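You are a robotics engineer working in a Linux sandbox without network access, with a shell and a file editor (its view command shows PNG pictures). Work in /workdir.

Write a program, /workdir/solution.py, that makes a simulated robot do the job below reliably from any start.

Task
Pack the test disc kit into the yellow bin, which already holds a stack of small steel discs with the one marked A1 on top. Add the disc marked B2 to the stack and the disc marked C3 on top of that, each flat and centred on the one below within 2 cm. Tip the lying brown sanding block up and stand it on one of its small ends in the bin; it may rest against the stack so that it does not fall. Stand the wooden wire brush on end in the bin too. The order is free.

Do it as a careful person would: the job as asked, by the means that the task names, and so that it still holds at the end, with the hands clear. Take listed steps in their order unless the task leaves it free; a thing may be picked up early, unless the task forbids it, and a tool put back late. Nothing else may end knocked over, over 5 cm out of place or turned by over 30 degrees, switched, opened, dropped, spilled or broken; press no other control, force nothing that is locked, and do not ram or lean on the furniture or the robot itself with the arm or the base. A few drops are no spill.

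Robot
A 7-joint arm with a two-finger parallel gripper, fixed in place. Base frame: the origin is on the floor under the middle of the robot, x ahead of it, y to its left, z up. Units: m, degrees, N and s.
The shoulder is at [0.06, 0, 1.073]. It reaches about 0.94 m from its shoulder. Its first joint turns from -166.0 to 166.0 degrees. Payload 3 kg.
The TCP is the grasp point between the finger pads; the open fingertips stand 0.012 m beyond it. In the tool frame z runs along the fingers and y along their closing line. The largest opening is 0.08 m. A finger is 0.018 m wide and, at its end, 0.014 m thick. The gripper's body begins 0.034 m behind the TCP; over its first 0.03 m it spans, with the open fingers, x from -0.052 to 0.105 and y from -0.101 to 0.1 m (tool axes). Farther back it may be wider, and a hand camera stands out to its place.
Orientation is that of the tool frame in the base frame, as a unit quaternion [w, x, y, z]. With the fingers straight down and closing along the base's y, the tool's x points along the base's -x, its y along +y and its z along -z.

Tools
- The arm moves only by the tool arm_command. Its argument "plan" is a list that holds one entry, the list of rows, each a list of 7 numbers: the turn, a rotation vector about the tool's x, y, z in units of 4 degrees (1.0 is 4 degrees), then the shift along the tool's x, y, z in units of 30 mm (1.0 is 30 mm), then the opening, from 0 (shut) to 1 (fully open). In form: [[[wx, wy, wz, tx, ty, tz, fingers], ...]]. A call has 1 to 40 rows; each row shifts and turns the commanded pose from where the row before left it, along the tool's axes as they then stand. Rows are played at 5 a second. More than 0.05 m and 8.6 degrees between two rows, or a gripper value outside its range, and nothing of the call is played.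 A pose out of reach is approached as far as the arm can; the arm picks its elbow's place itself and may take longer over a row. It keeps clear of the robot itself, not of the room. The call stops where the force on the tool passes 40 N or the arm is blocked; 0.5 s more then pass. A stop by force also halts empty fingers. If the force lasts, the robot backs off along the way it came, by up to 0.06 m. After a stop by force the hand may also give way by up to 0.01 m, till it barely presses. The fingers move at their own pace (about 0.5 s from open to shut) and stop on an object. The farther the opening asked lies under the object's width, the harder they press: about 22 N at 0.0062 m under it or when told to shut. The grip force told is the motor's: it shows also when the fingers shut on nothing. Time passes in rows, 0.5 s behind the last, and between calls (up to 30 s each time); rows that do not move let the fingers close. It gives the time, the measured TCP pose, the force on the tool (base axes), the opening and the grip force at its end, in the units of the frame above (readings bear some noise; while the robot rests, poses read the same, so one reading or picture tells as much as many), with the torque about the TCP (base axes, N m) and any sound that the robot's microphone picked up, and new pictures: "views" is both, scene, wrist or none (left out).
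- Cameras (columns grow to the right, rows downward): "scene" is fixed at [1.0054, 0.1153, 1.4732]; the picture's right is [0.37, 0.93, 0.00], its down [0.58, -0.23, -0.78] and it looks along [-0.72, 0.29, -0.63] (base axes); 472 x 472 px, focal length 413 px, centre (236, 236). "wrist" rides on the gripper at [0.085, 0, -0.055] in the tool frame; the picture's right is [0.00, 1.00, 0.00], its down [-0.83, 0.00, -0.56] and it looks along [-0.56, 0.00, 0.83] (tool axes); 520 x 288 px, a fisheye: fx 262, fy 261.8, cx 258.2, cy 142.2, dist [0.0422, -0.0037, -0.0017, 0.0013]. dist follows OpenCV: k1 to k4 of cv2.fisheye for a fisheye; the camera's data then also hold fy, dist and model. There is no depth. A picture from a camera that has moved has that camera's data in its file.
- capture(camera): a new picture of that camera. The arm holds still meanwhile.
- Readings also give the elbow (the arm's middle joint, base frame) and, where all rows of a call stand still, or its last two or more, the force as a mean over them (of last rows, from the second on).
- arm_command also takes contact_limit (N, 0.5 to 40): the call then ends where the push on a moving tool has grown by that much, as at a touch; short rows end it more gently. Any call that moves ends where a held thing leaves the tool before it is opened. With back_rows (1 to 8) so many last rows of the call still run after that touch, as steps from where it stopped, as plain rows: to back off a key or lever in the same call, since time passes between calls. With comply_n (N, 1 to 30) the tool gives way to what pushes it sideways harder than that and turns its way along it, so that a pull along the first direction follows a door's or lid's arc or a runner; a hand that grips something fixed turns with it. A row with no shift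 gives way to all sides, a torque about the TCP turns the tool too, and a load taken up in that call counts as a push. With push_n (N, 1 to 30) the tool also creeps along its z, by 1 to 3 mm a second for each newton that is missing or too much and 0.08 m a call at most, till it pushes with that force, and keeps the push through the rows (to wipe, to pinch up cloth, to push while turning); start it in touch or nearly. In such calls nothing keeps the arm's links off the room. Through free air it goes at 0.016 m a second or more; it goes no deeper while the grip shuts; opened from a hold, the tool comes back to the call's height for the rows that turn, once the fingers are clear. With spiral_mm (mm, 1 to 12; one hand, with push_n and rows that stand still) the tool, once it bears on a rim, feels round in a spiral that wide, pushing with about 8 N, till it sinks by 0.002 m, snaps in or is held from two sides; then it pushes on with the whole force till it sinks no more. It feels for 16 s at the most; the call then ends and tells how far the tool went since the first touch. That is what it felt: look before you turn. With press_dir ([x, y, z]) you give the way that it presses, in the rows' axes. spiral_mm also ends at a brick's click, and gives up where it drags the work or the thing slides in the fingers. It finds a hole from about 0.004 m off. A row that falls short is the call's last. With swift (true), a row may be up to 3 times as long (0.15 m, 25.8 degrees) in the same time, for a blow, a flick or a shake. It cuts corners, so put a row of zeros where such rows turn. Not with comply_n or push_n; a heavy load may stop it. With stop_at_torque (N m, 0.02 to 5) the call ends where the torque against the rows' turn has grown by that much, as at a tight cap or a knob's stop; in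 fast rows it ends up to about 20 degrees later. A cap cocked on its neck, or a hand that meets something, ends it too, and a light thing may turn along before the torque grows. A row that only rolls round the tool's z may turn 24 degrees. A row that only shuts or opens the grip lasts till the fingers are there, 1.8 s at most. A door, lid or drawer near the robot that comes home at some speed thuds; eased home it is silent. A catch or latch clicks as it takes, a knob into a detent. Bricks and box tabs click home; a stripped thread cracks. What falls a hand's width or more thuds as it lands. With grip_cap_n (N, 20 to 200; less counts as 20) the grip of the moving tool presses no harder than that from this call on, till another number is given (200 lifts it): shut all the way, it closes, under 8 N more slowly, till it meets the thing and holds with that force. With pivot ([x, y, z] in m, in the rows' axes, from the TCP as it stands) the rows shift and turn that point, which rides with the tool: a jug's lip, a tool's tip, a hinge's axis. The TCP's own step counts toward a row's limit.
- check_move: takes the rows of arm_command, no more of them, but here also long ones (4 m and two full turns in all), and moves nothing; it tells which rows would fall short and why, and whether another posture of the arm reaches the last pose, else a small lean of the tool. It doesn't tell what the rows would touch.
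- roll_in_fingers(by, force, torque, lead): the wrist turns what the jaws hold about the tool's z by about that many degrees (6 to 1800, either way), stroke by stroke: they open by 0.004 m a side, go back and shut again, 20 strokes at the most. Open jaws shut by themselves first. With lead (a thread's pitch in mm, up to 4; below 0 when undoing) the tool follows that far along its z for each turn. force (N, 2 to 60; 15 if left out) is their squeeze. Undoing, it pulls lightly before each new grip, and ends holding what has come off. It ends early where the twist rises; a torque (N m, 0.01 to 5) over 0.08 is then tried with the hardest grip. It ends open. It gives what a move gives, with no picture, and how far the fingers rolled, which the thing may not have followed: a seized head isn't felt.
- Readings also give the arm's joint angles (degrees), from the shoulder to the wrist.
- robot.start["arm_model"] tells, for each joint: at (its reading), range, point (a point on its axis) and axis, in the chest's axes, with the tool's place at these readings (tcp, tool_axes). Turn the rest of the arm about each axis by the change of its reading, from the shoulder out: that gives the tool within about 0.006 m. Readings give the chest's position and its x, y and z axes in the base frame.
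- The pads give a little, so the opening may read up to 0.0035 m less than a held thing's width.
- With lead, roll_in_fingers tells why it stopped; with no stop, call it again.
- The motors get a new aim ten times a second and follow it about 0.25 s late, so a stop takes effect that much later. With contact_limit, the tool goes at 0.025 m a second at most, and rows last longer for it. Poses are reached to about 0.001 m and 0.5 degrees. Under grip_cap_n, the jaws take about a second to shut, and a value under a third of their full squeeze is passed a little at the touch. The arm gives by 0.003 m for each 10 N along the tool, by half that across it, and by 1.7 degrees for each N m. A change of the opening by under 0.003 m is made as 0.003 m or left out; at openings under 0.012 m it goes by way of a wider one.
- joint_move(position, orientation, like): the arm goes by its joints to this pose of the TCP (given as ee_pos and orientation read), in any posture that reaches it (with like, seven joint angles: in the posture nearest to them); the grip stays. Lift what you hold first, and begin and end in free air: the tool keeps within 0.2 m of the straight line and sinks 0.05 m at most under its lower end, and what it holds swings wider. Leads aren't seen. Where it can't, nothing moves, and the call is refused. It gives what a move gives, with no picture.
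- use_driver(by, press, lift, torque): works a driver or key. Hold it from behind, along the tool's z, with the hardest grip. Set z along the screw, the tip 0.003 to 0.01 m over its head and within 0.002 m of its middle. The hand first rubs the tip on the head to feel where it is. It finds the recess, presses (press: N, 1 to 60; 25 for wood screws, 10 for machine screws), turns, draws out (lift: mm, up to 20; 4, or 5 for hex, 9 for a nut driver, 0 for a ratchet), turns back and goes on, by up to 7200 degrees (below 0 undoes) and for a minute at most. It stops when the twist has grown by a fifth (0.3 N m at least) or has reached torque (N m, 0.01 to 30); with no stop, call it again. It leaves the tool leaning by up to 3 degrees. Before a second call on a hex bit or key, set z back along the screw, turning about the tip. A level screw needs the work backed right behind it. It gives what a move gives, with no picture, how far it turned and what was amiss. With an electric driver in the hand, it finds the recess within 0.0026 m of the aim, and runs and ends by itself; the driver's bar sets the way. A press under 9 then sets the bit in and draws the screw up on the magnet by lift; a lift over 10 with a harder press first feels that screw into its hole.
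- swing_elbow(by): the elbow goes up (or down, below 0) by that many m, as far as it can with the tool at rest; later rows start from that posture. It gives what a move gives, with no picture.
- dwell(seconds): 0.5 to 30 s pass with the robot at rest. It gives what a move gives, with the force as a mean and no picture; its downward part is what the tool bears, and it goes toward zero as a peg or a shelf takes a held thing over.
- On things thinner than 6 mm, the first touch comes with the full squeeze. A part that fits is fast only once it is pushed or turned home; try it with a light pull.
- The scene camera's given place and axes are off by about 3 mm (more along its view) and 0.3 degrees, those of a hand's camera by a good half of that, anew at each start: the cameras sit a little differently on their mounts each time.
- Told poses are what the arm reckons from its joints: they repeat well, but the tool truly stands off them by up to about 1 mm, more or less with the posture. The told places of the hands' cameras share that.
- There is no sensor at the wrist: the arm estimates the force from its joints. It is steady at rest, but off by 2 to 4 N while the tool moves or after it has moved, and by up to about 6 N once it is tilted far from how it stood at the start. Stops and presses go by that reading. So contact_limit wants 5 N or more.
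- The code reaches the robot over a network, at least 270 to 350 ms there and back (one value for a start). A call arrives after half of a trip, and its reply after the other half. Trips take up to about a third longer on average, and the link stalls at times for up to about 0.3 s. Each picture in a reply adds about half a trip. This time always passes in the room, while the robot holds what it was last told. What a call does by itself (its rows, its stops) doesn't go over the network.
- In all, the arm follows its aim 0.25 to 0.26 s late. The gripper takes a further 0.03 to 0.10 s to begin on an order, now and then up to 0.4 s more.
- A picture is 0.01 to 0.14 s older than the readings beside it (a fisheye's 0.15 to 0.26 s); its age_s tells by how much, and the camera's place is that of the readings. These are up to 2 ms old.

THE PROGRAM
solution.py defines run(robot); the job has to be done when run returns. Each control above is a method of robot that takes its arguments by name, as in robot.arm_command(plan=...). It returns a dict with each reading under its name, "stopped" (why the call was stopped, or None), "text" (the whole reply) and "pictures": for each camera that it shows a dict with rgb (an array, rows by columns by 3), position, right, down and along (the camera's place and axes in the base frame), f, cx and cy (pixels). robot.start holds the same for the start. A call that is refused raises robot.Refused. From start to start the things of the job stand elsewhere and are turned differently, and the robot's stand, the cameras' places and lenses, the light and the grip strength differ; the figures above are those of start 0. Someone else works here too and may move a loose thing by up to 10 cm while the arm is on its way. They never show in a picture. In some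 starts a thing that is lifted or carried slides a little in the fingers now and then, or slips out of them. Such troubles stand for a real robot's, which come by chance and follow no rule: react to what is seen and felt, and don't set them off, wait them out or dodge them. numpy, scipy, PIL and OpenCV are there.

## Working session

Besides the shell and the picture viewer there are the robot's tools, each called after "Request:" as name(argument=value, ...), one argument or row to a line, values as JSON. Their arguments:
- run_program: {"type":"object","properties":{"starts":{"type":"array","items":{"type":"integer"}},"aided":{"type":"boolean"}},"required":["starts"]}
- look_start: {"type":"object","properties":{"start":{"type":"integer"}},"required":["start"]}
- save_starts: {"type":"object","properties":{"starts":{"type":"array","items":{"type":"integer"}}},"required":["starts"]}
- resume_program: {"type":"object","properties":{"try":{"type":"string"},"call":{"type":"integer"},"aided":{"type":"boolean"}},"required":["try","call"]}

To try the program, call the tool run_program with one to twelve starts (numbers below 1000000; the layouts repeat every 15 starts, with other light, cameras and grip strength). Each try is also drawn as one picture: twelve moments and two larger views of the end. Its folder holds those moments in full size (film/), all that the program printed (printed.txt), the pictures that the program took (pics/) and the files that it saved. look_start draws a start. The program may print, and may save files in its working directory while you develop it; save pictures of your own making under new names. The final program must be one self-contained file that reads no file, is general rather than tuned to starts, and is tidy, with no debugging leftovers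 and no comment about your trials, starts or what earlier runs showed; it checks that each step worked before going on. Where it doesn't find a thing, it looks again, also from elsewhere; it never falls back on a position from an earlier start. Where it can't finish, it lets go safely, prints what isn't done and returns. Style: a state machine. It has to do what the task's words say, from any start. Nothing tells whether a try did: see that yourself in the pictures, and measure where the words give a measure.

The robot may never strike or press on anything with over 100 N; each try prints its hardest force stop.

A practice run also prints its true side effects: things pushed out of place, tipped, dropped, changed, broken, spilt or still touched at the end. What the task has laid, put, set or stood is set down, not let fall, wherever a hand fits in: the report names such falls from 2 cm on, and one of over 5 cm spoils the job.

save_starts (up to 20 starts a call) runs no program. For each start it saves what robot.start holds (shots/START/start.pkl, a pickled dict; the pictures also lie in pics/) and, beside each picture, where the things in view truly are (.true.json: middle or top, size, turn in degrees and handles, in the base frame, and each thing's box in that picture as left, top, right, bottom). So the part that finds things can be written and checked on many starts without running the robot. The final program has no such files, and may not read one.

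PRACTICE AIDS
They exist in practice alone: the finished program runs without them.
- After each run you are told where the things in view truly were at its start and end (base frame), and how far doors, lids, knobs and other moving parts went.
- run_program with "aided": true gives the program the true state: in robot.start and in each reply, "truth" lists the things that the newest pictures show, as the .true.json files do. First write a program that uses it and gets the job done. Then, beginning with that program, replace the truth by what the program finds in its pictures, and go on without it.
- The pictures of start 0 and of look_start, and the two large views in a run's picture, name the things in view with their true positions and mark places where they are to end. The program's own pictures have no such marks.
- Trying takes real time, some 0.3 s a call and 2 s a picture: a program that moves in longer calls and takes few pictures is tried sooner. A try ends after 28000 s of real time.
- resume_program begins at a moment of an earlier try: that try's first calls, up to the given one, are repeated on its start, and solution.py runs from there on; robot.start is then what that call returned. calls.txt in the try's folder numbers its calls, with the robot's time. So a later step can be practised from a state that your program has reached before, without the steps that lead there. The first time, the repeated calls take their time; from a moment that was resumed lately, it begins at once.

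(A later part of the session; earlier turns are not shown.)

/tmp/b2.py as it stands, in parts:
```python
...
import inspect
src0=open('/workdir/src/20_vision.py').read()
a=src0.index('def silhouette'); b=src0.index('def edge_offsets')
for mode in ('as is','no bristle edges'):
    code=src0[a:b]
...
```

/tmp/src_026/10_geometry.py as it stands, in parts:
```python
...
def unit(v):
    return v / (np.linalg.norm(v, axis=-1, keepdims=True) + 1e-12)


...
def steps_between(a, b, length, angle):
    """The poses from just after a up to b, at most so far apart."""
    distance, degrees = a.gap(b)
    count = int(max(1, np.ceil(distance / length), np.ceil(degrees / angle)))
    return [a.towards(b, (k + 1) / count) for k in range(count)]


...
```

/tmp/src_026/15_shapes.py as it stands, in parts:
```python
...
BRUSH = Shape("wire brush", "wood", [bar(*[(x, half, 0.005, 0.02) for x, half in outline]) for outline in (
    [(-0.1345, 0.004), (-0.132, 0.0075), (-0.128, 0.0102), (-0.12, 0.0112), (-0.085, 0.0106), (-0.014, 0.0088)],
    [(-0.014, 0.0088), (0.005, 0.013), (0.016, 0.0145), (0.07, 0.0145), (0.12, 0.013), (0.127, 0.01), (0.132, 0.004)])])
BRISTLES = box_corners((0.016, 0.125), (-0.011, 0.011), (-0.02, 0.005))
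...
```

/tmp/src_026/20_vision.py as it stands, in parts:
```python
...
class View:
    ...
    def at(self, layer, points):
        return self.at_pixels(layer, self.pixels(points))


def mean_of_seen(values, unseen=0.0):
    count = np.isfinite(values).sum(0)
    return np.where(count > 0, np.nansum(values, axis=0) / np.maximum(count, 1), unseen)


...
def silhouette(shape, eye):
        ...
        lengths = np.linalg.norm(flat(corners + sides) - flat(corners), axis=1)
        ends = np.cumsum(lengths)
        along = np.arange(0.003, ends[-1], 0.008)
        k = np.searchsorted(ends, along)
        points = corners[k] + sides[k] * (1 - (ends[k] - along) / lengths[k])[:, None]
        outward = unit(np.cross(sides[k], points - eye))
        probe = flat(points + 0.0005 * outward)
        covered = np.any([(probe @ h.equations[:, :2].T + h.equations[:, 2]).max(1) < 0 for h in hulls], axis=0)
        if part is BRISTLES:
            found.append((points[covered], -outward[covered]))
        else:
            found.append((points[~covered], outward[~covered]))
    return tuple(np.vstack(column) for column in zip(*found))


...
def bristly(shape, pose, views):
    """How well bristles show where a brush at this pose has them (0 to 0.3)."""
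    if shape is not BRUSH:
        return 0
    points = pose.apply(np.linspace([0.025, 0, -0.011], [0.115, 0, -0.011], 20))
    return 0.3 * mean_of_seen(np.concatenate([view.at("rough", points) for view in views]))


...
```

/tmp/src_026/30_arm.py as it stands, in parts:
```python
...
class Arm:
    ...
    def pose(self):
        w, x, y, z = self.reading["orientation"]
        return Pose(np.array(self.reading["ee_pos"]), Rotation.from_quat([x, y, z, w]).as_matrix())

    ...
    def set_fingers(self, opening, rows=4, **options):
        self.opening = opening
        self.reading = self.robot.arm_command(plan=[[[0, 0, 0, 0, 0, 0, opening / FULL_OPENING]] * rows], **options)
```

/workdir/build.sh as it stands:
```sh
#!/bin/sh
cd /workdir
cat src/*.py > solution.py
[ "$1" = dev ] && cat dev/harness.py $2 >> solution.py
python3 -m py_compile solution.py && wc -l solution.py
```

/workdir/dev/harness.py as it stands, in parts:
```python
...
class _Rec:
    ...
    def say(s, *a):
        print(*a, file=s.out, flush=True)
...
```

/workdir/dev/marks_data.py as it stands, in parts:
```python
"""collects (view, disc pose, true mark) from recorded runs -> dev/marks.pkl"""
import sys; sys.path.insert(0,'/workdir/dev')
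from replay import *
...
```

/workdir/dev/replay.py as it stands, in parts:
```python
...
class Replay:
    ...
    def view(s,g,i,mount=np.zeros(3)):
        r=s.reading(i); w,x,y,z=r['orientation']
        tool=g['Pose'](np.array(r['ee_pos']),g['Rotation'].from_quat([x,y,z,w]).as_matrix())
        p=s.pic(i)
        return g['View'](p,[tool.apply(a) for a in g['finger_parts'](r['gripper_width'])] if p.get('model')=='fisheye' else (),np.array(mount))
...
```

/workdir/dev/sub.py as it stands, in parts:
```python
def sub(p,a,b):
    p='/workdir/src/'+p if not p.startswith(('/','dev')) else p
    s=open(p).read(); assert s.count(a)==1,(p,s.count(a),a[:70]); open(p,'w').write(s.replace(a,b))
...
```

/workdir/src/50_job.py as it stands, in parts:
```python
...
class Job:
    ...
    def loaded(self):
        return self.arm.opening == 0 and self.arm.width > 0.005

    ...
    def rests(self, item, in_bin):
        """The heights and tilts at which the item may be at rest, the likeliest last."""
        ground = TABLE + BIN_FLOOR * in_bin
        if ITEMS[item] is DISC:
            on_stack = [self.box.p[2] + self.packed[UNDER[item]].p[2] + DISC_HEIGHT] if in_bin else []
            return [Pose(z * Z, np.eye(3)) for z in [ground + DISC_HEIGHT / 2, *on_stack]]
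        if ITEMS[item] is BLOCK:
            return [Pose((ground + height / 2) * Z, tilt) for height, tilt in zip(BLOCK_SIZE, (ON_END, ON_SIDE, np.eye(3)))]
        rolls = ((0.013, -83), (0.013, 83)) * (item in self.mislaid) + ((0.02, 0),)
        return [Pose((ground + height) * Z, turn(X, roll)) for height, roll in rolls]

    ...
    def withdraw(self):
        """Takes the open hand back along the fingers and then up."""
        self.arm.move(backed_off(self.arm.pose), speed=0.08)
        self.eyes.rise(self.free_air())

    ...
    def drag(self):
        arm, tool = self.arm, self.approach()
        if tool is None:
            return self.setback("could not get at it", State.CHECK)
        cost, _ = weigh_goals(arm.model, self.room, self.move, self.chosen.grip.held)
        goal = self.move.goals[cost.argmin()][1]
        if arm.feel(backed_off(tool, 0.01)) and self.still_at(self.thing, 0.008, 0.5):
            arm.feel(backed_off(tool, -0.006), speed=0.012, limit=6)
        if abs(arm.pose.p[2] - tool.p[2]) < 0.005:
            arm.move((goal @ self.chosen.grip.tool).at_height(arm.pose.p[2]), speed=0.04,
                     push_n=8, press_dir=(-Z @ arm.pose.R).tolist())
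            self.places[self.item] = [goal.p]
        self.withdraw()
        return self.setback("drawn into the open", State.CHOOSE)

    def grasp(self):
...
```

```bash
cd /workdir; cat > /tmp/e.py <<'E'
import sys; sys.path.insert(0,'/workdir/dev')
from sub import sub
V='/workdir/src/20_vision.py'; J='/workdir/src/50_job.py'
sub(V,'''        if part is BRISTLES:
            found.append((points[covered], -outward[covered]))
        else:
            found.append((points[~covered], outward[~covered]))
''','''        if part is not BRISTLES:
            found.append((points[~covered], outward[~covered]))
        elif unit(part.mean(0) - eye)[2] < 0.75:    # seen end on, the bristles do not hide the wood
            found.append((points[covered], -outward[covered]))
''')
sub(V,'''    """How well bristles show where a brush at this pose has them (0 to 0.3)."""
    if shape is not BRUSH:
        return 0
''','''    """A small bonus where bristles show as a brush at this pose has them, or are hidden under it."""
    if shape is not BRUSH or pose.R[2, 2] > 0.7:
        return 0.02
''')
sub(V,"return 0.3 * mean_of_seen(np.concatenate([view.at(\"rough\"","return 0.15 * mean_of_seen(np.concatenate([view.at(\"rough\"")
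sub(J,"rolls = ((0.013, -83), (0.013, 83)) * (item in self.mislaid)","rolls = ((0.013, -83), (0.013, 83), (0.02, 180)) * (item in self.mislaid)")
sub(J,'''            self.places[self.item] = [goal.p]
        self.withdraw()
''','''            self.places[self.item] = [goal.p]
            self.mislaid.add(self.item)
        self.withdraw()
''')
E
python /tmp/e.py; export OMP_NUM_THREADS=1; sed -i "s/for mode in ('as is','no bristle edges')/for mode in ('as is',)/" /tmp/b2.py; timeout 570 python /tmp/b2.py | awk '{print $1,$2,$4,$5,$6,$7,$8,$9}' | cut -c1-90
```

```text
as is      
024_start13 38 83 ok 0.00+0.00 1.00+0.05 1.00+0.15 0.00+0.00
024_start13 44 83 ok 0.00+0.00 1.00+0.02 1.00+0.14 0.74+0.09
024_start13 50 83 ok 0.00+0.00 1.00+0.01 1.00+0.13 0.00+0.00
024_start3 35 83 ok 0.00+0.00 1.00+0.00 0.98+0.15 0.90+0.11
024_start3 41 83 ok 0.00+0.00 1.00+0.07 1.00+0.13 0.74+0.05
024_start3 56 83 ok 0.00+0.00 0.99+0.05 1.00+0.14 0.76+0.07
024_start4 38 87 ok 0.00+0.00 1.00+0.07 1.00+0.14 0.85+0.07
024_start4 44 87 ok 0.00+0.00 0.99+0.05 0.98+0.12 0.74+0.05
024_start4 50 87 ok 0.00+0.00 0.98+0.07 0.98+0.12 0.73+0.04
025_start14 168 83 ok 0.00+0.00 1.00+0.15 0.98+0.06 0.00+0.00
025_start14 202 83 ok 0.00+0.00 0.99+0.15 0.98+0.03 0.74+0.09
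025_start14 220 83 ok 0.00+0.00 1.00+0.15 0.99+0.04 0.72+0.08
025_start3 132 0 ok 1.00+0.02 0.00+0.00 0.00+0.00 1.00+0.00
025_start3 150 83 ok 0.00+0.00 0.98+0.15 1.00+0.01 0.74+0.15
025_start3 168 83 ok 0.00+0.00 1.00+0.15 1.00+0.10 0.73+0.09
025_start7 247 178 ok 0.88+0.02 0.77+0.08 0.74+0.08 1.00+0.06
025_start7 260 178 ok 0.88+0.02 0.74+0.02 0.84+0.07 0.99+0.05
025_start7 273 178 ok 0.90+0.02 0.74+0.09 0.75+0.08 1.00+0.05
026_start13 154 83 ok 0.00+0.00 0.99+0.00 1.00+0.15 0.73+0.00
026_start13 160 83 ok 0.00+0.00 1.00+0.13 0.99+0.14 0.00+0.00
026_start13 166 83 ok 0.00+0.00 0.99+0.12 0.99+0.15 0.00+0.00
026_start14 238 178 ok 0.88+0.02 0.78+0.01 0.77+0.15 0.99+0.06
026_start14 255 178 ok 0.85+0.02 0.74+0.00 0.73+0.06 1.00+0.04
026_start14 272 178 ok 0.88+0.02 0.76+0.01 0.75+0.15 0.99+0.06
027_start13 209 178 ok 0.89+0.02 0.76+0.01 0.77+0.15 0.99+0.04
027_start13 226 178 ok 0.90+0.02 0.72+0.02 0.76+0.06 0.99+0.06
027_start13 243 178 ok 0.90+0.02 0.73+0.14 0.74+0.07 1.00+0.04
027_start3 238 178 ok 0.89+0.02 0.79+0.02 0.81+0.03 0.99+0.06
027_start3 255 178 ok 0.89+0.02 0.78+0.15 0.81+0.06 1.00+0.06
027_start3 273 178 ok 0.86+0.02 0.75+0.02 0.80+0.15 1.00+0.06
027_start8 132 0 ok 1.00+0.02 0.74+0.10 0.73+0.01 1.00+0.00
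027_start8 174 83 ok 0.00+0.00 1.00+0.14 1.00+0.02 0.77+0.12
027_start6 130 0 ok 1.00+0.02 0.00+0.00 0.00+0.00 1.00+0.00
027_start9 132 0 ok 1.00+0.02 0.00+0.00 0.00+0.00 0.99+0.00
027_start10 138 0 ok 1.00+0.02 0.72+0.02 0.00+0.00 1.00+0.00
027_start10 156 0 ok 1.00+0.02 0.00+0.00 0.00+0.00 1.00+0.00
```

```bash
cd /workdir; sed -i 's/        return 0.02$/        return 0.04/' src/20_vision.py; grep -n 'return 0.04' src/20_vision.py; cat > dev/x4.py <<'E'


def experiment(job, layout, rec):
    """the brush alone; it is dropped once near the end of its lift"""
    for item in ('B2', 'C3', 'block'): job.setbacks[item] = 99
    todo = [(1.0, 0.95, 0.9)[layout % 3]]
    arm, move0, now, step0 = job.arm, job.arm.move, [None], job.step
    def step(state):
        now[0] = state.name.lower()
        return step0(state)
    job.step = step
    def move(*route, **k):
        if not (todo and now[0] == 'lift' and job.loaded()): return move0(*route, **k)
        share = todo.pop(0); poses, last = [], arm.pose
        for goal in route:
            poses += steps_between(last, goal, 0.01, 3); last = goal
        move0(*poses[:max(1, int(share * len(poses)))][::-2][::-1], **k)
        rec.say('DROP at', np.round(arm.pose.p, 3))
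        arm.set_fingers(min(0.08, arm.width + 0.012), rows=5); arm.set_fingers(0)
        arm.reading = dict(arm.reading, stopped='left')
        return False
    arm.move = move
E
./build.sh dev dev/x4.py
```

```text
238:        return 0.04
1530 solution.py
```

Request:
run_program(
  starts=[1,3,4,5,7,8,10,11,12,13,14,6],
  aided=true,
)

```text
start 1: the program ran to its end; ended at 142 s after 69 calls; force stops 0; side effects: none; picture: runs/028_start1/film.png
truly, at the start (base frame, m): steel test disc middle [0.553, 0.393, 0.81], turned -88.0 degrees; steel test disc middle [0.246, 0.505, 0.874], turned -30.0 degrees; steel test disc middle [0.42, 0.593, 0.81], turned -101.0 degrees; sanding block middle [0.427, 0.273, 0.815], turned 175.0 degrees; parts bin middle [0.307, 0.47, 0.862], turned 60.0 degrees; wire brush middle [0.643, 0.569, 0.82], turned 143.0 degrees; steel test disc middle [0.246, 0.505, 0.854], turned -30.0 degrees; steel test disc middle [0.247, 0.505, 0.834], turned -30.0 degrees; steel test disc middle [0.247, 0.505, 0.814], turned -30.0 degrees
truly, at the end (base frame, m): steel test disc middle [0.553, 0.393, 0.81], turned -88.0 degrees; steel test disc middle [0.241, 0.505, 0.874], turned -32.0 degrees; steel test disc middle [0.42, 0.593, 0.81], turned -101.0 degrees; sanding block middle [0.427, 0.273, 0.815], turned 175.0 degrees; parts bin middle [0.3, 0.468, 0.862], turned 58.0 degrees; wire brush middle [0.185, 0.472, 0.936], turned -15.0 degrees; steel test disc middle [0.241, 0.505, 0.854], turned -32.0 degrees; steel test disc middle [0.241, 0.505, 0.834], turned -32.0 degrees; steel test disc middle [0.241, 0.505, 0.814], turned -32.0 degrees; kitchen scale tare button middle [0.36, 0.707, 0.819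], slid to -0.0 (shut 0.0, open 0.002)
truly, parts that move: kitchen scale tare button slides from 0 (shut) to 2 (open) mm: -0 at the start, -0 to -0 on the way, -0 at the end; mould cleaner bottle trigger turns from 0 (shut) to 20 (open) degrees: -0 at the start, -0 to -0 on the way, -0 at the end
brush: slipped out of the fingers
brush: did not land where it should
packed ['A1', 'brush']

start 3: the program ran to its end; ended at 114 s after 57 calls; force stops 0; side effects: wire brush was dropped, not set down; picture: runs/028_start3/film.png
truly, at the start (base frame, m): steel test disc middle [0.561, 0.408, 0.81], turned -159.0 degrees; steel test disc middle [0.207, 0.51, 0.874], turned -35.0 degrees; steel test disc middle [0.388, 0.578, 0.81], turned -82.0 degrees; sanding block middle [0.527, 0.166, 0.815], turned -8.0 degrees; parts bin middle [0.264, 0.47, 0.862], turned 55.0 degrees; wire brush middle [0.555, 0.527, 0.82], turned -42.0 degrees
truly, at the end (base frame, m): steel test disc middle [0.561, 0.408, 0.81], turned -159.0 degrees; steel test disc middle [0.207, 0.51, 0.874], turned -35.0 degrees; steel test disc middle [0.388, 0.578, 0.81], turned -82.0 degrees; sanding block middle [0.527, 0.166, 0.815], turned -8.0 degrees; parts bin middle [0.264, 0.47, 0.862], turned 55.0 degrees; wire brush middle [0.42, 0.438, 0.86], turned -10.0 degrees; steel test disc middle [0.207, 0.51, 0.854], turned -35.0 degrees; steel test disc middle [0.207, 0.51, 0.834], turned -35.0 degrees; steel test disc middle [0.207, 0.51, 0.814], turned -35.0 degrees; kitchen scale tare button middle [0.254, 0.671, 0.819], slid to -0.0 (shut 0.0, open 0.002); lid middle [0.551, 0.75, 0.904], turned -57.0 degrees; lid middle [0.636, 0.665, 0.904], turned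 -37.0 degrees; tool steel powder jar middle [0.551, 0.75, 0.854], turned -57.0 degrees; kitchen scale middle [0.275, 0.771, 0.809], turned -45.0 degrees; stainless steel powder jar middle [0.636, 0.665, 0.854], turned -37.0 degrees; sponge middle [0.693, 0.524, 0.816]
truly, parts that move: kitchen scale tare button slides from 0 (shut) to 2 (open) mm: -0 at the start, -0 to -0 on the way, -0 at the end; mould cleaner bottle trigger turns from 0 (shut) to 20 (open) degrees: -0 at the start, -0 to -0 on the way, -0 at the end
brush: slipped out of the fingers
brush: no room for the hand
brush: no longer where it was seen
brush: no longer where it was seen
brush: no room for the hand
packed ['A1']

start 4: the program ran to its end; ended at 177 s after 80 calls; force stops 0; side effects: none; picture: runs/028_start4/film.png
truly, at the start (base frame, m): steel test disc middle [0.424, 0.241, 0.81], turned 3.0 degrees; steel test disc middle [0.184, 0.495, 0.874], turned -45.0 degrees; steel test disc middle [0.323, 0.549, 0.81], turned 83.0 degrees; sanding block middle [0.604, 0.157, 0.815], turned 5.0 degrees; parts bin middle [0.233, 0.445, 0.862], turned 45.0 degrees; wire brush middle [0.555, 0.527, 0.82], turned -42.0 degrees
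truly, at the end (base frame, m): steel test disc middle [0.424, 0.241, 0.81], turned 3.0 degrees; steel test disc middle [0.184, 0.495, 0.874], turned -45.0 degrees; steel test disc middle [0.323, 0.549, 0.81], turned 83.0 degrees; sanding block middle [0.604, 0.157, 0.815], turned 5.0 degrees; parts bin middle [0.233, 0.445, 0.862], turned 45.0 degrees; wire brush middle [0.198, 0.552, 0.937], turned -40.0 degrees; steel test disc middle [0.184, 0.495, 0.854], turned -45.0 degrees; steel test disc middle [0.184, 0.495, 0.834], turned -45.0 degrees; steel test disc middle [0.184, 0.495, 0.814], turned -45.0 degrees; kitchen scale tare button middle [0.254, 0.671, 0.819], slid to -0.0 (shut 0.0, open 0.002); kitchen scale middle [0.276, 0.771, 0.809], turned -45.0 degrees
truly, parts that move: kitchen scale tare button slides from 0 (shut) to 2 (open) mm: -0 at the start, -0 to -0 on the way, -0 at the end
brush: slipped out of the fingers
brush: drawn into the open
packed ['A1', 'brush']

start 5: the program ran to its end; ended at 134 s after 62 calls; force stops 0; side effects: none; picture: runs/028_start5/film.png
truly, at the start (base frame, m): steel test disc middle [0.499, 0.301, 0.81], turned 52.0 degrees; steel test disc middle [0.238, 0.558, 0.874], turned -138.0 degrees; steel test disc middle [0.431, 0.727, 0.81], turned 37.0 degrees; sanding block middle [0.404, 0.182, 0.815], turned 95.0 degrees; parts bin middle [0.185, 0.512, 0.862], turned -48.0 degrees; wire brush middle [0.549, 0.472, 0.82], turned -45.0 degrees; steel test disc middle [0.238, 0.558, 0.854], turned -138.0 degrees; steel test disc middle [0.237, 0.558, 0.834], turned -138.0 degrees; steel test disc middle [0.237, 0.558, 0.814], turned -138.0 degrees
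truly, at the end (base frame, m): steel test disc middle [0.499, 0.301, 0.81], turned 52.0 degrees; steel test disc middle [0.238, 0.558, 0.874], turned -138.0 degrees; steel test disc middle [0.431, 0.727, 0.81], turned 37.0 degrees; sanding block middle [0.404, 0.182, 0.815], turned 95.0 degrees; parts bin middle [0.185, 0.512, 0.862], turned -48.0 degrees; wire brush middle [0.226, 0.617, 0.937], turned -138.0 degrees; steel test disc middle [0.238, 0.558, 0.854], turned -138.0 degrees; steel test disc middle [0.237, 0.558, 0.834], turned -138.0 degrees; steel test disc middle [0.237, 0.558, 0.814], turned -138.0 degrees; kitchen scale tare button middle [0.254, 0.671, 0.819], slid to -0.0 (shut 0.0, open 0.002)
truly, parts that move: kitchen scale tare button slides from 0 (shut) to 2 (open) mm: -0 at the start, -0 to -0 on the way, -0 at the end
brush: slipped out of the fingers
packed ['A1', 'brush']

start 7: the program ran to its end; ended at 310 s after 153 calls; force stops 0; side effects: none; picture: runs/028_start7/film.png
truly, at the start (base frame, m): steel test disc middle [0.564, 0.29, 0.81], turned 99.0 degrees; steel test disc middle [0.114, 0.47, 0.874], turned 52.0 degrees; steel test disc middle [0.466, 0.537, 0.81], turned -122.0 degrees; sanding block middle [0.245, 0.39, 0.815], turned 56.0 degrees; parts bin middle [0.157, 0.525, 0.862], turned 142.0 degrees; wire brush middle [0.52, 0.635, 0.82], turned -49.0 degrees; steel test disc middle [0.115, 0.47, 0.854], turned 52.0 degrees
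truly, at the end (base frame, m): steel test disc middle [0.564, 0.29, 0.81], turned 99.0 degrees; steel test disc middle [0.114, 0.47, 0.874], turned 52.0 degrees; steel test disc middle [0.466, 0.537, 0.81], turned -122.0 degrees; sanding block middle [0.245, 0.39, 0.815], turned 56.0 degrees; parts bin middle [0.157, 0.525, 0.862], turned 142.0 degrees; wire brush middle [0.378, 0.498, 0.814], turned -86.0 degrees; steel test disc middle [0.115, 0.47, 0.854], turned 52.0 degrees; steel test disc middle [0.115, 0.47, 0.834], turned 52.0 degrees; steel test disc middle [0.115, 0.47, 0.814], turned 52.0 degrees; kitchen scale tare button middle [0.254, 0.742, 0.819], slid to -0.0 (shut 0.0, open 0.002); kitchen scale middle [0.275, 0.842, 0.809], turned -45.0 degrees
truly, parts that move: kitchen scale tare button slides from 0 (shut) to 2 (open) mm: -0 at the start, -0 to -0 on the way, -0 at the end
brush: could not get at it, or it has moved
brush: slipped out of the fingers
brush: drawn into the open
brush: could not be carried there
brush: cannot be put down as it is held
brush: drawn into the open
brush: could not be carried there
brush: cannot be put down as it is held
packed ['A1']

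start 8: the program ran to its end; ended at 336 s after 151 calls; force stops 0; side effects: none; picture: runs/028_start8/film.png
truly, at the start (base frame, m): steel test disc middle [0.596, 0.475, 0.81], turned 98.0 degrees; steel test disc middle [0.307, 0.575, 0.874], turned 165.0 degrees; steel test disc middle [0.466, 0.7, 0.81], turned 138.0 degrees; sanding block middle [0.455, 0.378, 0.815], turned 163.0 degrees; parts bin middle [0.239, 0.593, 0.862], turned -105.0 degrees; wire brush middle [0.638, 0.586, 0.82], turned 124.0 degrees
truly, at the end (base frame, m): steel test disc middle [0.596, 0.475, 0.81], turned 98.0 degrees; steel test disc middle [0.466, 0.7, 0.81], turned 138.0 degrees; sanding block middle [0.455, 0.378, 0.815], turned 163.0 degrees; parts bin middle [0.239, 0.593, 0.862], turned -105.0 degrees; wire brush middle [0.606, 0.432, 0.836], turned 124.0 degrees; guide pin middle [0.813, 0.457, 0.849], turned -45.0 degrees; sponge middle [0.763, 0.594, 0.816]; lid middle [0.707, 0.736, 0.904], turned -37.0 degrees; stainless steel powder jar middle [0.707, 0.736, 0.854], turned -37.0 degrees; spare mould block middle [0.82, 0.354, 0.825], turned -45.0 degrees; lid middle [0.622, 0.82, 0.904], turned -57.0 degrees; tool steel powder jar middle [0.622, 0.82, 0.854], turned -57.0 degrees; steel sample cup middle [0.919, 0.552, 0.83], turned -45.0 degrees; guide pin middle [0.923, 0.347, 0.849], turned -45.0 degrees; kitchen scale tare button middle [0.324, 0.742, 0.819], slid to -0.0 (shut 0.0, open 0.002)
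truly, parts that move: kitchen scale tare button slides from 0 (shut) to 2 (open) mm: -0 at the start, -0 to -0 on the way, -0 at the end; mould cleaner bottle trigger turns from 0 (shut) to 20 (open) degrees: -0 at the start, -0 to -0 on the way, -0 at the end
brush: slipped out of the fingers
brush: the hand met something
brush: drawn into the open
brush: could not get at it
brush: the hand met something
brush: could not get at it, or it has moved
brush: could not get at it
brush: drawn into the open
packed ['A1']

start 10: the program ran to its end; ended at 311 s after 137 calls; force stops 0; side effects: none; picture: runs/028_start10/film.png
truly, at the start (base frame, m): steel test disc middle [0.506, 0.327, 0.81], turned -159.0 degrees; steel test disc middle [0.02, 0.717, 0.874], turned -45.0 degrees; steel test disc middle [0.303, 0.484, 0.81], turned 140.0 degrees; sanding block middle [0.44, 0.175, 0.815], turned 124.0 degrees; parts bin middle [0.069, 0.668, 0.862], turned 45.0 degrees; wire brush middle [0.486, 0.714, 0.82], turned -25.0 degrees
truly, at the end (base frame, m): steel test disc middle [0.506, 0.327, 0.81], turned -159.0 degrees; steel test disc middle [0.218, 0.51, 0.81], turned 138.0 degrees; sanding block middle [0.44, 0.175, 0.815], turned 124.0 degrees; parts bin middle [0.069, 0.668, 0.862], turned 45.0 degrees; wire brush middle [0.329, 0.589, 0.818], turned -51.0 degrees; kitchen scale tare button middle [0.254, 0.742, 0.819], slid to -0.0 (shut 0.0, open 0.002); lid middle [0.636, 0.735, 0.904], turned -37.0 degrees; lid middle [0.552, 0.82, 0.904], turned -57.0 degrees; kitchen scale middle [0.276, 0.841, 0.809], turned -45.0 degrees; stainless steel powder jar middle [0.636, 0.735, 0.854], turned -37.0 degrees; tool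 steel powder jar middle [0.552, 0.82, 0.854], turned -57.0 degrees; sponge middle [0.693, 0.594, 0.816]; guide pin middle [0.742, 0.457, 0.849], turned -45.0 degrees; steel test disc middle [0.02, 0.717, 0.834], turned -45.0 degrees; steel test disc middle [0.02, 0.717, 0.814], turned -45.0 degrees
truly, parts that move: kitchen scale tare button slides from 0 (shut) to 2 (open) mm: -0 at the start, -0 to -0 on the way, -0 at the end
brush: slipped out of the fingers
brush: drawn into the open
brush: drawn into the open
brush: drawn into the open
brush: drawn into the open
brush: drawn into the open
brush: drawn into the open
brush: drawn into the open
packed ['A1']

start 11: the program ran to its end; ended at 306 s after 152 calls; force stops 0; side effects: wire brush was dropped, not set down; picture: runs/028_start11/film.png
truly, at the start (base frame, m): steel test disc middle [0.504, 0.408, 0.81], turned 24.0 degrees; steel test disc middle [0.204, 0.465, 0.874], turned -80.0 degrees; steel test disc middle [0.408, 0.671, 0.81], turned -154.0 degrees; sanding block middle [0.566, 0.255, 0.815], turned -35.0 degrees; parts bin middle [0.216, 0.396, 0.862], turned 10.0 degrees; wire brush middle [0.543, 0.538, 0.82], turned -40.0 degrees; steel test disc middle [0.204, 0.465, 0.854], turned -80.0 degrees; steel test disc middle [0.204, 0.465, 0.834], turned -80.0 degrees; steel test disc middle [0.204, 0.465, 0.814], turned -80.0 degrees
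truly, at the end (base frame, m): steel test disc middle [0.504, 0.408, 0.81], turned 24.0 degrees; steel test disc middle [0.204, 0.465, 0.874], turned -80.0 degrees; steel test disc middle [0.408, 0.672, 0.81], turned -154.0 degrees; sanding block middle [0.566, 0.255, 0.815], turned -35.0 degrees; parts bin middle [0.216, 0.396, 0.862], turned 10.0 degrees; wire brush middle [0.483, 0.519, 0.814], turned -18.0 degrees; steel test disc middle [0.204, 0.465, 0.854], turned -80.0 degrees; steel test disc middle [0.204, 0.465, 0.834], turned -80.0 degrees; steel test disc middle [0.204, 0.465, 0.814], turned -80.0 degrees; kitchen scale tare button middle [0.254, 0.671, 0.819], slid to -0.0 (shut 0.0, open 0.002); kitchen scale middle [0.275, 0.771, 0.809], turned -45.0 degrees
truly, parts that move: kitchen scale tare button slides from 0 (shut) to 2 (open) mm: -0 at the start, -0 to -0 on the way, -0 at the end
brush: slipped out of the fingers
brush: the hand met something
brush: the hand met something
brush: drawn into the open
brush: has shifted in the fingers
brush: did not land where it should
brush: did not land where it should
brush: did not land where it should
brush: cannot be put down as it is held
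packed ['A1']

start 12: the program ran to its end; ended at 283 s after 137 calls; force stops 0; side effects: none; picture: runs/028_start12/film.png
truly, at the start (base frame, m): steel test disc middle [0.551, 0.478, 0.81], turned -130.0 degrees; steel test disc middle [0.283, 0.469, 0.874], turned 132.0 degrees; steel test disc middle [0.548, 0.323, 0.81], turned 34.0 degrees; sanding block middle [0.427, 0.378, 0.815], turned -106.0 degrees; parts bin middle [0.237, 0.521, 0.862], turned -138.0 degrees; wire brush middle [0.626, 0.527, 0.82], turned -42.0 degrees
truly, at the end (base frame, m): steel test disc middle [0.551, 0.478, 0.81], turned -130.0 degrees; steel test disc middle [0.283, 0.469, 0.874], turned 132.0 degrees; steel test disc middle [0.548, 0.323, 0.81], turned 34.0 degrees; sanding block middle [0.414, 0.366, 0.815], turned -105.0 degrees; parts bin middle [0.237, 0.521, 0.862], turned -138.0 degrees; wire brush middle [0.421, 0.495, 0.818], turned -46.0 degrees; steel test disc middle [0.283, 0.469, 0.854], turned 132.0 degrees; steel test disc middle [0.283, 0.469, 0.834], turned 132.0 degrees; steel test disc middle [0.283, 0.469, 0.814], turned 132.0 degrees; kitchen scale tare button middle [0.324, 0.671, 0.819], slid to -0.0 (shut 0.0, open 0.002); lid middle [0.707, 0.665, 0.904], turned -37.0 degrees; lid middle [0.622, 0.75, 0.904], turned -57.0 degrees; stainless steel powder jar middle [0.707, 0.665, 0.854], turned -37.0 degrees; sponge middle [0.763, 0.524, 0.816]; tool steel powder jar middle [0.622, 0.75, 0.854], turned -57.0 degrees; kitchen scale middle [0.346, 0.771, 0.809], turned -45.0 degrees
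truly, parts that move: kitchen scale tare button slides from 0 (shut) to 2 (open) mm: -0 at the start, -0 to -0 on the way, -0 at the end
brush: slipped out of the fingers
brush: drawn into the open
brush: drawn into the open
brush: drawn into the open
brush: drawn into the open
brush: drawn into the open
brush: drawn into the open
brush: drawn into the open
packed ['A1']

start 13: the program ran to its end; ended at 276 s after 135 calls; force stops 0; side effects: none; picture: runs/028_start13/film.png
truly, at the start (base frame, m): steel test disc middle [0.614, 0.43, 0.81], turned -111.0 degrees; steel test disc middle [0.198, 0.511, 0.874], turned -21.0 degrees; steel test disc middle [0.42, 0.684, 0.81], turned 121.0 degrees; sanding block middle [0.44, 0.342, 0.815], turned -95.0 degrees; parts bin middle [0.264, 0.486, 0.862], turned 69.0 degrees; wire brush middle [0.626, 0.598, 0.82], turned -42.0 degrees; steel test disc middle [0.198, 0.511, 0.854], turned -21.0 degrees; steel test disc middle [0.198, 0.511, 0.834], turned -21.0 degrees; steel test disc middle [0.198, 0.511, 0.814], turned -21.0 degrees
truly, at the end (base frame, m): steel test disc middle [0.614, 0.43, 0.81], turned -111.0 degrees; steel test disc middle [0.198, 0.511, 0.874], turned -21.0 degrees; steel test disc middle [0.42, 0.684, 0.81], turned 121.0 degrees; sanding block middle [0.44, 0.342, 0.815], turned -95.0 degrees; parts bin middle [0.264, 0.486, 0.862], turned 69.0 degrees; wire brush middle [0.189, 0.571, 0.937], turned -28.0 degrees; steel test disc middle [0.198, 0.511, 0.854], turned -21.0 degrees; steel test disc middle [0.198, 0.511, 0.834], turned -21.0 degrees; steel test disc middle [0.198, 0.511, 0.814], turned -21.0 degrees; kitchen scale tare button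 middle [0.324, 0.742, 0.819], slid to -0.0 (shut 0.0, open 0.002)
truly, parts that move: kitchen scale tare button slides from 0 (shut) to 2 (open) mm: -0 at the start, -0 to -0 on the way, -0 at the end; mould cleaner bottle trigger turns from 0 (shut) to 20 (open) degrees: -0 at the start, -0 to -0 on the way, -0 at the end
brush: slipped out of the fingers
brush: did not land where it should
brush: has shifted in the fingers
brush: did not land where it should
brush: did not land where it should
brush: did not land where it should
brush: does not stand as it should
packed ['A1', 'brush']

start 14: the program ran to its end; ended at 122 s after 63 calls; force stops 0; side effects: wire brush was dropped, not set down; picture: runs/028_start14/film.png
truly, at the start (base frame, m): steel test disc middle [0.578, 0.421, 0.81], turned 74.0 degrees; steel test disc middle [0.3, 0.367, 0.874], turned 94.0 degrees; steel test disc middle [0.391, 0.658, 0.81], turned 60.0 degrees; sanding block middle [0.509, 0.309, 0.815], turned -148.0 degrees; parts bin middle [0.295, 0.436, 0.862], turned -176.0 degrees; wire brush middle [0.579, 0.537, 0.82], turned -45.0 degrees; steel test disc middle [0.3, 0.367, 0.854], turned 94.0 degrees; steel test disc middle [0.3, 0.367, 0.834], turned 94.0 degrees
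truly, at the end (base frame, m): steel test disc middle [0.578, 0.421, 0.81], turned 74.0 degrees; steel test disc middle [0.3, 0.366, 0.874], turned 94.0 degrees; steel test disc middle [0.391, 0.658, 0.81], turned 60.0 degrees; sanding block middle [0.509, 0.309, 0.815], turned -148.0 degrees; parts bin middle [0.295, 0.436, 0.862], turned -176.0 degrees; wire brush middle [0.45, 0.516, 0.819], turned -45.0 degrees; kitchen scale tare button middle [0.289, 0.707, 0.819], slid to -0.0 (shut 0.0, open 0.002); steel test disc middle [0.3, 0.367, 0.854], turned 94.0 degrees; steel test disc middle [0.3, 0.367, 0.834], turned 94.0 degrees; steel test disc middle [0.3, 0.367, 0.814], turned 94.0 degrees; kitchen scale middle [0.311, 0.806, 0.809], turned -45.0 degrees; lid middle [0.587, 0.785, 0.904], turned -57.0 degrees; lid middle [0.671, 0.7, 0.904], turned -37.0 degrees; tool steel powder jar middle [0.587, 0.785, 0.854], turned -57.0 degrees
truly, parts that move: kitchen scale tare button slides from 0 (shut) to 2 (open) mm: -0 at the start, -0 to -0 on the way, -0 at the end
brush: slipped out of the fingers
brush: no room for the hand
brush: not between the fingers
brush: no room for the hand
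packed ['A1']

start 6: the program ran to its end; ended at 177 s after 80 calls; force stops 0; side effects: none; picture: runs/028_start6/film.png
truly, at the start (base frame, m): steel test disc middle [0.485, 0.475, 0.81], turned 143.0 degrees; steel test disc middle [0.209, 0.467, 0.874], turned 112.0 degrees; steel test disc middle [0.361, 0.602, 0.81], turned 18.0 degrees; sanding block middle [0.406, 0.331, 0.815], turned -20.0 degrees; parts bin middle [0.182, 0.532, 0.862], turned -158.0 degrees; wire brush middle [0.617, 0.405, 0.82], turned 47.0 degrees
truly, at the end (base frame, m): steel test disc middle [0.485, 0.475, 0.81], turned 143.0 degrees; steel test disc middle [0.209, 0.467, 0.874], turned 112.0 degrees; steel test disc middle [0.361, 0.602, 0.81], turned 18.0 degrees; sanding block middle [0.298, 0.378, 0.815], turned -25.0 degrees; parts bin middle [0.182, 0.532, 0.862], turned -158.0 degrees; wire brush middle [0.267, 0.458, 0.937], turned 113.0 degrees; steel test disc middle [0.209, 0.467, 0.854], turned 112.0 degrees; steel test disc middle [0.209, 0.467, 0.834], turned 112.0 degrees; steel test disc middle [0.209, 0.467, 0.814], turned 112.0 degrees
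truly, parts that move: kitchen scale tare button slides from 0 (shut) to 2 (open) mm: -0 at the start, -0 to -0 on the way, -0 at the end; mould cleaner bottle trigger turns from 0 (shut) to 20 (open) degrees: -0 at the start, -0 to -0 on the way, -0 at the end
brush: slipped out of the fingers
brush: not between the fingers
packed ['A1', 'brush']
```

```bash
cd /workdir; for s in 7 11 13 1; do echo == $s; sed -n '/DROP/,$p' runs/028_start$s/trace.txt | grep -v 'FIND ->\|CHECK ->' | sed 's/arm_command STOP stopped in//; s/the force on the tool changed by as much//; s/brush //' | cut -c1-170; done; for s in 10 12 14; do echo == $s; sed -n '/DROP/,$p' runs/028_start$s/trace.txt | grep  'PLAN ->' | cut -c1-170 | head -3; done
```

```text
== 7
DROP at [0.381 0.526 1.196]
    43 SOUND
45 t=90 LIFT -> CHECK miss [73.1, -119.2, 274.3] tilt 83 slid [0. 0. 0.] [0. 0. 0.] w 0.0504 
56 t=105 PLAN -> DRAG miss [-2.5, 1.3, -1.0] tilt 83 w 0.0799 cost 2.41 crowd 1.18 lean 0 held [-0.  0.] 
    63  row 7:  a [0.3417, 0.5718, 0.8426] [1.1, -0.5, 1.6] 0.0547
67 t=132 DRAG -> CHOOSE  wir0.99 wir1.00
74 t=141 PLAN -> GRASP miss [-2.7, 0.6, -1.0] tilt 83 w 0.0799 cost 1.22 crowd 0.21 lean 0 held [-0.29  0.  ] 
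81 t=161 GRASP -> LIFT miss [-2.6, 3.8, -2.0] tilt 89 w 0.0137 wir1.00 wir1.00
83 t=168 LIFT -> CARRY miss [-5.2, 31.2, -75.1] tilt 91 slid [ 89.    3.6 -12. ] [-1.9 44.5  2.9] w 0.0137 wir0.68
    85 joint_move REFUSED it found no way there; nothing moved
86 t=171 CARRY -> CARRY miss [-4.7, 16.8, -49.3] tilt 90 slid [108.8   3.1 -26. ] [-1.5 61.7  3. ] w 0.0137 wir0.77
86 t=171 CARRY -> PUT_BACK miss [-4.7, 16.8, -49.3] tilt 90 slid [108.8   3.1 -26. ] [-1.5 61.7  3. ] w 0.0137 
    91  row 38:   [0.3664, 0.678, 0.8144] [0.0, -1.0, 2.5] 0.0137
    93  row 4:  a [0.3666, 0.6782, 0.8144] [1.0, -1.5, 2.1] 0.0137
99 t=203 PUT_BACK -> CHECK  wir0.77 wir1.00 wir1.00 foot [-229.7  -73.     6.3] back -47.6
110 t=218 PLAN -> DRAG miss [-2.6, 0.2, -1.0] tilt 83 w 0.0799 cost 1.55 crowd 0.19 lean 0 held [-0.  0.] 
    117  row 7:  a [0.3776, 0.5029, 0.8427] [1.0, -0.8, 2.1] 0.0551
121 t=244 DRAG -> CHOOSE  wir1.00 wir1.00
128 t=253 PLAN -> GRASP miss [-2.0, -0.4, -1.0] tilt 83 w 0.0799 cost 1.94 crowd 0.93 lean 0 held [-0.29  0.  ] 
135 t=272 GRASP -> LIFT miss [-2.9, 2.4, -2.0] tilt 87 w 0.0137 wir1.00 wir1.00
137 t=280 LIFT -> CARRY miss [-5.3, 31.0, -73.8] tilt 91 slid [ 88.4   3.3 -11.7] [-1.8 44.5  2.6] w 0.0137 wir0.68
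    139 joint_move REFUSED it found no way there; nothing moved
140 t=282 CARRY -> CARRY miss [-5.7, 13.4, -46.9] tilt 91 slid [112.5   2.3 -30. ] [-1.  64.6  2.4] w 0.0137 wir0.77
140 t=282 CARRY -> PUT_BACK miss [-5.7, 13.4, -46.9] tilt 91 slid [112.5   2.3 -30. ] [-1.  64.6  2.4] w 0.0137 
149 t=306 PUT_BACK -> CHECK  wir0.90 foot [-269.9  -43.1  -80.4] back -41.8
153 t=310 FINISH -> END  
real 750
== 11
DROP at [0.52  0.462 1.194]
    26 SOUND
28 t=65 LIFT -> CHECK miss [120.2, -106.4, 271.0] tilt 83 slid [0. 0. 0.] [0. 0. 0.] w 0.0498 
39 t=82 PLAN -> GRASP miss [-1.9, -0.9, -1.0] tilt 83 w 0.0798 cost 2.42 crowd 2.10 lean 0 held [-0.09  0.  ] 
    44  row 13:   [0.3415, 0.6466, 0.8317] [-1.3, 1.3, 0.8] 0.05
47 t=105 GRASP -> CHECK miss [-3.1, 0.6, -1.0] tilt 83 w 0.05 wir1.00
58 t=120 PLAN -> GRASP miss [-2.8, -1.1, -1.0] tilt 83 w 0.08 cost 3.28 crowd 2.29 lean 0 held [-0.21  0.  ] 
    63  row 12:   [0.3446, 0.6443, 0.8319] [-1.5, 0.7, 1.9] 0.0498
66 t=143 GRASP -> CHECK miss [-2.5, -2.3, -1.0] tilt 83 w 0.0498 wir0.99
77 t=158 PLAN -> DRAG miss [-1.6, -1.2, -1.0] tilt 83 w 0.0798 cost 2.98 crowd 0.18 lean 0 held [-0.  0.] 
    84  row 7:  a [0.4629, 0.5219, 0.8427] [-0.9, 0.5, 1.9] 0.0547
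88 t=184 DRAG -> CHOOSE  wir0.87 wir0.77
95 t=194 PLAN -> GRASP miss [-1.9, -2.0, -1.0] tilt 83 w 0.0797 cost 1.17 crowd 0.91 lean 0 held [-0.09  0.  ] 
102 t=214 GRASP -> LIFT miss [-2.5, -1.7, -2.0] tilt 88 w 0.0138 wir1.00 wir0.99
106 t=224 LIFT -> CARRY miss [-2.9, -2.4, -12.7] tilt 91 slid [ 66.1  -1.2 -15.2] [ 0.5 40.7 -0.3] w 0.0138 wir0.74 wir1.00
109 t=229 CARRY -> CARRY miss [-21.4, -5.8, 4.7] tilt 98 slid [52.2 -1.  -8.9] [ 0.6 30.2 -0.6] w 0.0137 wir0.97
112 t=233 CARRY -> SET_DOWN miss [-23.5, -6.1, 1.0] tilt 98 slid [51.3 -0.9 -8. ] [ 0.6 29.3 -0.3] w 0.0137 wir0.97 AIM nan nan [0. 0.]
    114  row 15:   [0.1505, 0.5113, 1.1243] [-1.4, 0.8, 1.5] 0.0138
116 t=240 SET_DOWN -> CARRY  wir0.99
119 t=243 CARRY -> SET_DOWN miss [-26.0, -1.1, 0.6] tilt 98 slid [49.2 -1.  -7.7] [ 0.5 29.2  0.1] w 0.0137 wir1.00 AIM nan nan [0. 0.]
    121  row 15:   [0.1532, 0.5133, 1.123] [-1.4, 0.7, 1.4] 0.0138
123 t=251 SET_DOWN -> CARRY  wir1.00
126 t=254 CARRY -> SET_DOWN miss [-17.8, -10.4, 2.3] tilt 98 slid [ 53.7  -0.2 -10.1] [ 0.4 33.1 -0.4] w 0.0138 wir0.99 AIM nan 0.64 [-0.5  0.1]
    128  row 6:  a [0.2514, 0.5328, 1.1654] [-1.1, 0.3, 1.0] 0.0138
130 t=259 SET_DOWN -> CARRY  wir0.97
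130 t=259 CARRY -> PUT_BACK miss [-19.0, -9.9, 3.9] tilt 98 slid [53.1 -0.  -9.6] [ 0.3 32.5 -0.1] w 0.0138 
    136  row 8:  a [0.3799, 0.5665, 0.8127] [-0.1, 0.3, 1.6] 0.0137
    138  row 2:  a [0.38, 0.5664, 0.8128] [-1.0, 0.5, 1.5] 0.0137
    140  row 6:  a [0.3796, 0.5662, 0.8126] [-0.1, 0.6, 1.2] 0.0137
    142  row 6:  a [0.3806, 0.5657, 0.8127] [0.1, 1.0, 1.5] 0.0137
    144  row 6:  a [0.3803, 0.5659, 0.8127] [-0.2, 1.3, 1.8] 0.0137
148 t=300 PUT_BACK -> CHECK  wir1.00 wir1.00 wir1.00 wir1.00 foot [398.5  27.2   3.9] back 28.3
152 t=305 FINISH -> END  
real 741
== 13
DROP at [0.505 0.433 1.195]
    26 SOUND
28 t=67 LIFT -> CHECK miss [63.1, -93.2, 273.2] tilt 83 slid [0. 0. 0.] [0. 0. 0.] w 0.0502 
39 t=84 PLAN -> GRASP miss [-4.3, -0.7, -1.0] tilt 83 w 0.0799 cost 1.84 crowd 1.34 lean 0 held [-0.09  0.  ] 
46 t=106 GRASP -> LIFT miss [-5.1, 0.9, -2.0] tilt 89 w 0.0139 wir1.00 wir0.98
48 t=113 LIFT -> CARRY miss [-12.0, 18.2, -13.9] tilt 90 slid [ 62.3   1.1 -14.3] [ 0.3 36.8 -0.3] w 0.0139 wir0.96
51 t=120 CARRY -> SET_DOWN miss [-8.2, -30.0, 2.5] tilt 98 slid [ 56.9  -0.  -11.4] [ 0.5 35.  -0.2] w 0.0139 wir1.00 AIM nan nan [0. 0.]
    53  row 14:   [0.1308, 0.4918, 1.1243] [0.1, 1.1, 0.1] 0.0139
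55 t=128 SET_DOWN -> CARRY  wir1.00
58 t=131 CARRY -> CARRY miss [-5.9, -25.1, -1.1] tilt 98 slid [ 60.5  -0.1 -13.9] [ 0.5 38.6  0.3] w 0.0139 wir1.00
61 t=135 CARRY -> SET_DOWN miss [-15.0, -29.0, 2.0] tilt 98 slid [55.4 -0.1 -9.7] [ 0.6 33.4  0.5] w 0.0139 wir1.00 AIM nan nan [0. 0.]
    63  row 15:   [0.131, 0.4919, 1.1215] [0.0, -0.3, -1.2] 0.0139
65 t=143 SET_DOWN -> CARRY  wir1.00
68 t=146 CARRY -> SET_DOWN miss [-9.7, -33.3, 1.8] tilt 98 slid [53.7 -0.4 -9.8] [ 0.7 32.4  0.7] w 0.0139 wir1.00 AIM nan nan [0. 0.]
    70  row 15:   [0.1308, 0.4908, 1.1224] [0.2, -1.0, 0.6] 0.0139
72 t=154 SET_DOWN -> CARRY  wir1.00
75 t=157 CARRY -> SET_DOWN miss [-13.6, -28.2, 2.3] tilt 98 slid [ 56.3  -0.4 -10.8] [ 0.8 34.8  1.2] w 0.0139 wir1.00 AIM nan nan [0. 0.]
    77  row 15:   [0.1323, 0.4939, 1.1232] [-0.9, 1.0, 0.5] 0.0139
79 t=165 SET_DOWN -> CARRY  wir1.00
82 t=168 CARRY -> SET_DOWN miss [-1.4, -32.7, 1.9] tilt 98 slid [ 55.6  -0.8 -10.3] [ 0.7 34.   1.8] w 0.0139 wir1.00 AIM nan 0.88 [0. 0.]
    85  row 16:   [0.1638, 0.5841, 1.0384] [-1.1, 0.2, -0.6] 0.0139
87 t=184 SET_DOWN -> CHECK  foot [48.4 87.3 -1.4] back 9.5
112 t=221 PLAN -> GRASP miss [-0.7, -1.8, 3.0] tilt 177 w 0.0799 cost 0.45 crowd 0.00 lean 15 held [-0.09  1.  ] 
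119 t=244 GRASP -> LIFT miss [2.7, -2.5, 3.0] tilt 177 w 0.0224 wir1.00 wir0.94
121 t=252 LIFT -> CARRY miss [0.4, -0.8, 7.8] tilt 107 slid [-30.8   0.7   7.5] [  0.  -13.7  -0.3] w 0.0178 wir0.90
124 t=255 CARRY -> SET_DOWN miss [0.7, -1.1, 16.4] tilt 99 slid [-29.7   0.7  -1.3] [  0.1 -11.2  -0.5] w 0.0178 wir0.92 AIM 1.00 0.99 [-0.5  0. ]
    127  row 6:  a [0.1695, 0.5768, 1.0717] [-2.1, 1.6, -1.3] 0.0178
129 t=269 SET_DOWN -> CHECK  foot [50.1 85.3 20.8] back 9.4
135 t=275 FINISH -> END  
real 675
== 1
DROP at [0.485 0.445 1.196]
28 t=63 LIFT -> CHECK miss [-106.6, -8.1, 273.7] tilt 83 slid [0. 0. 0.] [0. 0. 0.] w 0.0498 
39 t=79 PLAN -> GRASP miss [0.3, -3.6, -1.0] tilt 83 w 0.0799 cost 0.45 crowd 0.01 lean 15 held [0. 0.] 
46 t=100 GRASP -> LIFT miss [1.5, -4.4, -2.0] tilt 87 w 0.0139 wir0.98 wir0.91
48 t=107 LIFT -> CARRY miss [-2.8, -4.7, 0.6] tilt 87 slid [-74.9   0.4 -28.6] [  0.6 -40.7   0.8] w 0.0139 wir1.00
51 t=111 CARRY -> SET_DOWN miss [0.5, -2.2, -2.2] tilt 98 slid [-74.3  -1.5 -26.8] [  0.3 -43.6   0.6] w 0.0139 wir0.72 AIM nan 0.36 [0. 0.]
    53  row 7:  a [0.2219, 0.5702, 1.1617] [0.6, -1.0, 0.7] 0.0139
55 t=117 SET_DOWN -> CARRY  wir0.75
58 t=120 CARRY -> SET_DOWN miss [3.0, 1.0, -2.0] tilt 98 slid [-71.4  -0.9 -24.6] [  0.2 -42.1   0.4] w 0.0139 wir0.83 AIM 1.00 0.64 [-4.5 -0. ]
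    61  row 13:   [0.1712, 0.4814, 1.0446] [0.7, -0.6, 0.0] 0.0139
63 t=134 SET_DOWN -> CHECK  foot [-51.1  84.2   2.9] back 9.7
69 t=141 FINISH -> END  
real 366
== 10
39 t=81 brush PLAN -> DRAG miss [-1.0, 1.1, 2.0] tilt 178 w 0.0797 cost 0.74 crowd 0.18 lean 0 held [-0. -0.] 
54 t=115 brush PLAN -> DRAG miss [-2.3, 2.2, 2.0] tilt 178 w 0.0797 cost 0.92 crowd 0.01 lean 0 held [-0. -0.] 
69 t=149 brush PLAN -> DRAG miss [-1.8, 1.6, 2.0] tilt 178 w 0.08 cost 0.89 crowd 0.01 lean 0 held [-0. -0.] 
== 12
39 t=83 brush PLAN -> DRAG miss [-1.2, -2.1, 2.0] tilt 178 w 0.0801 cost 2.03 crowd 0.76 lean 0 held [-0. -0.] 
54 t=112 brush PLAN -> DRAG miss [-1.9, -1.4, 2.0] tilt 178 w 0.0801 cost 2.01 crowd 0.71 lean 0 held [-0. -0.] 
69 t=141 brush PLAN -> DRAG miss [-1.5, -1.1, 2.0] tilt 178 w 0.0801 cost 1.95 crowd 0.61 lean 0 held [-0. -0.] 
== 14
39 t=74 brush PLAN -> CHOOSE miss [-0.8, 1.1, 1.0] tilt 9 w 0.0794 
45 t=83 brush PLAN -> GRASP miss [2.7, -2.5, 1.0] tilt 9 w 0.0794 cost 4.08 crowd 2.86 lean 21 held [-0.09 -1.  ] 
63 t=121 brush PLAN -> CHOOSE miss [2.4, -1.6, 1.0] tilt 10 w 0.0798 
```

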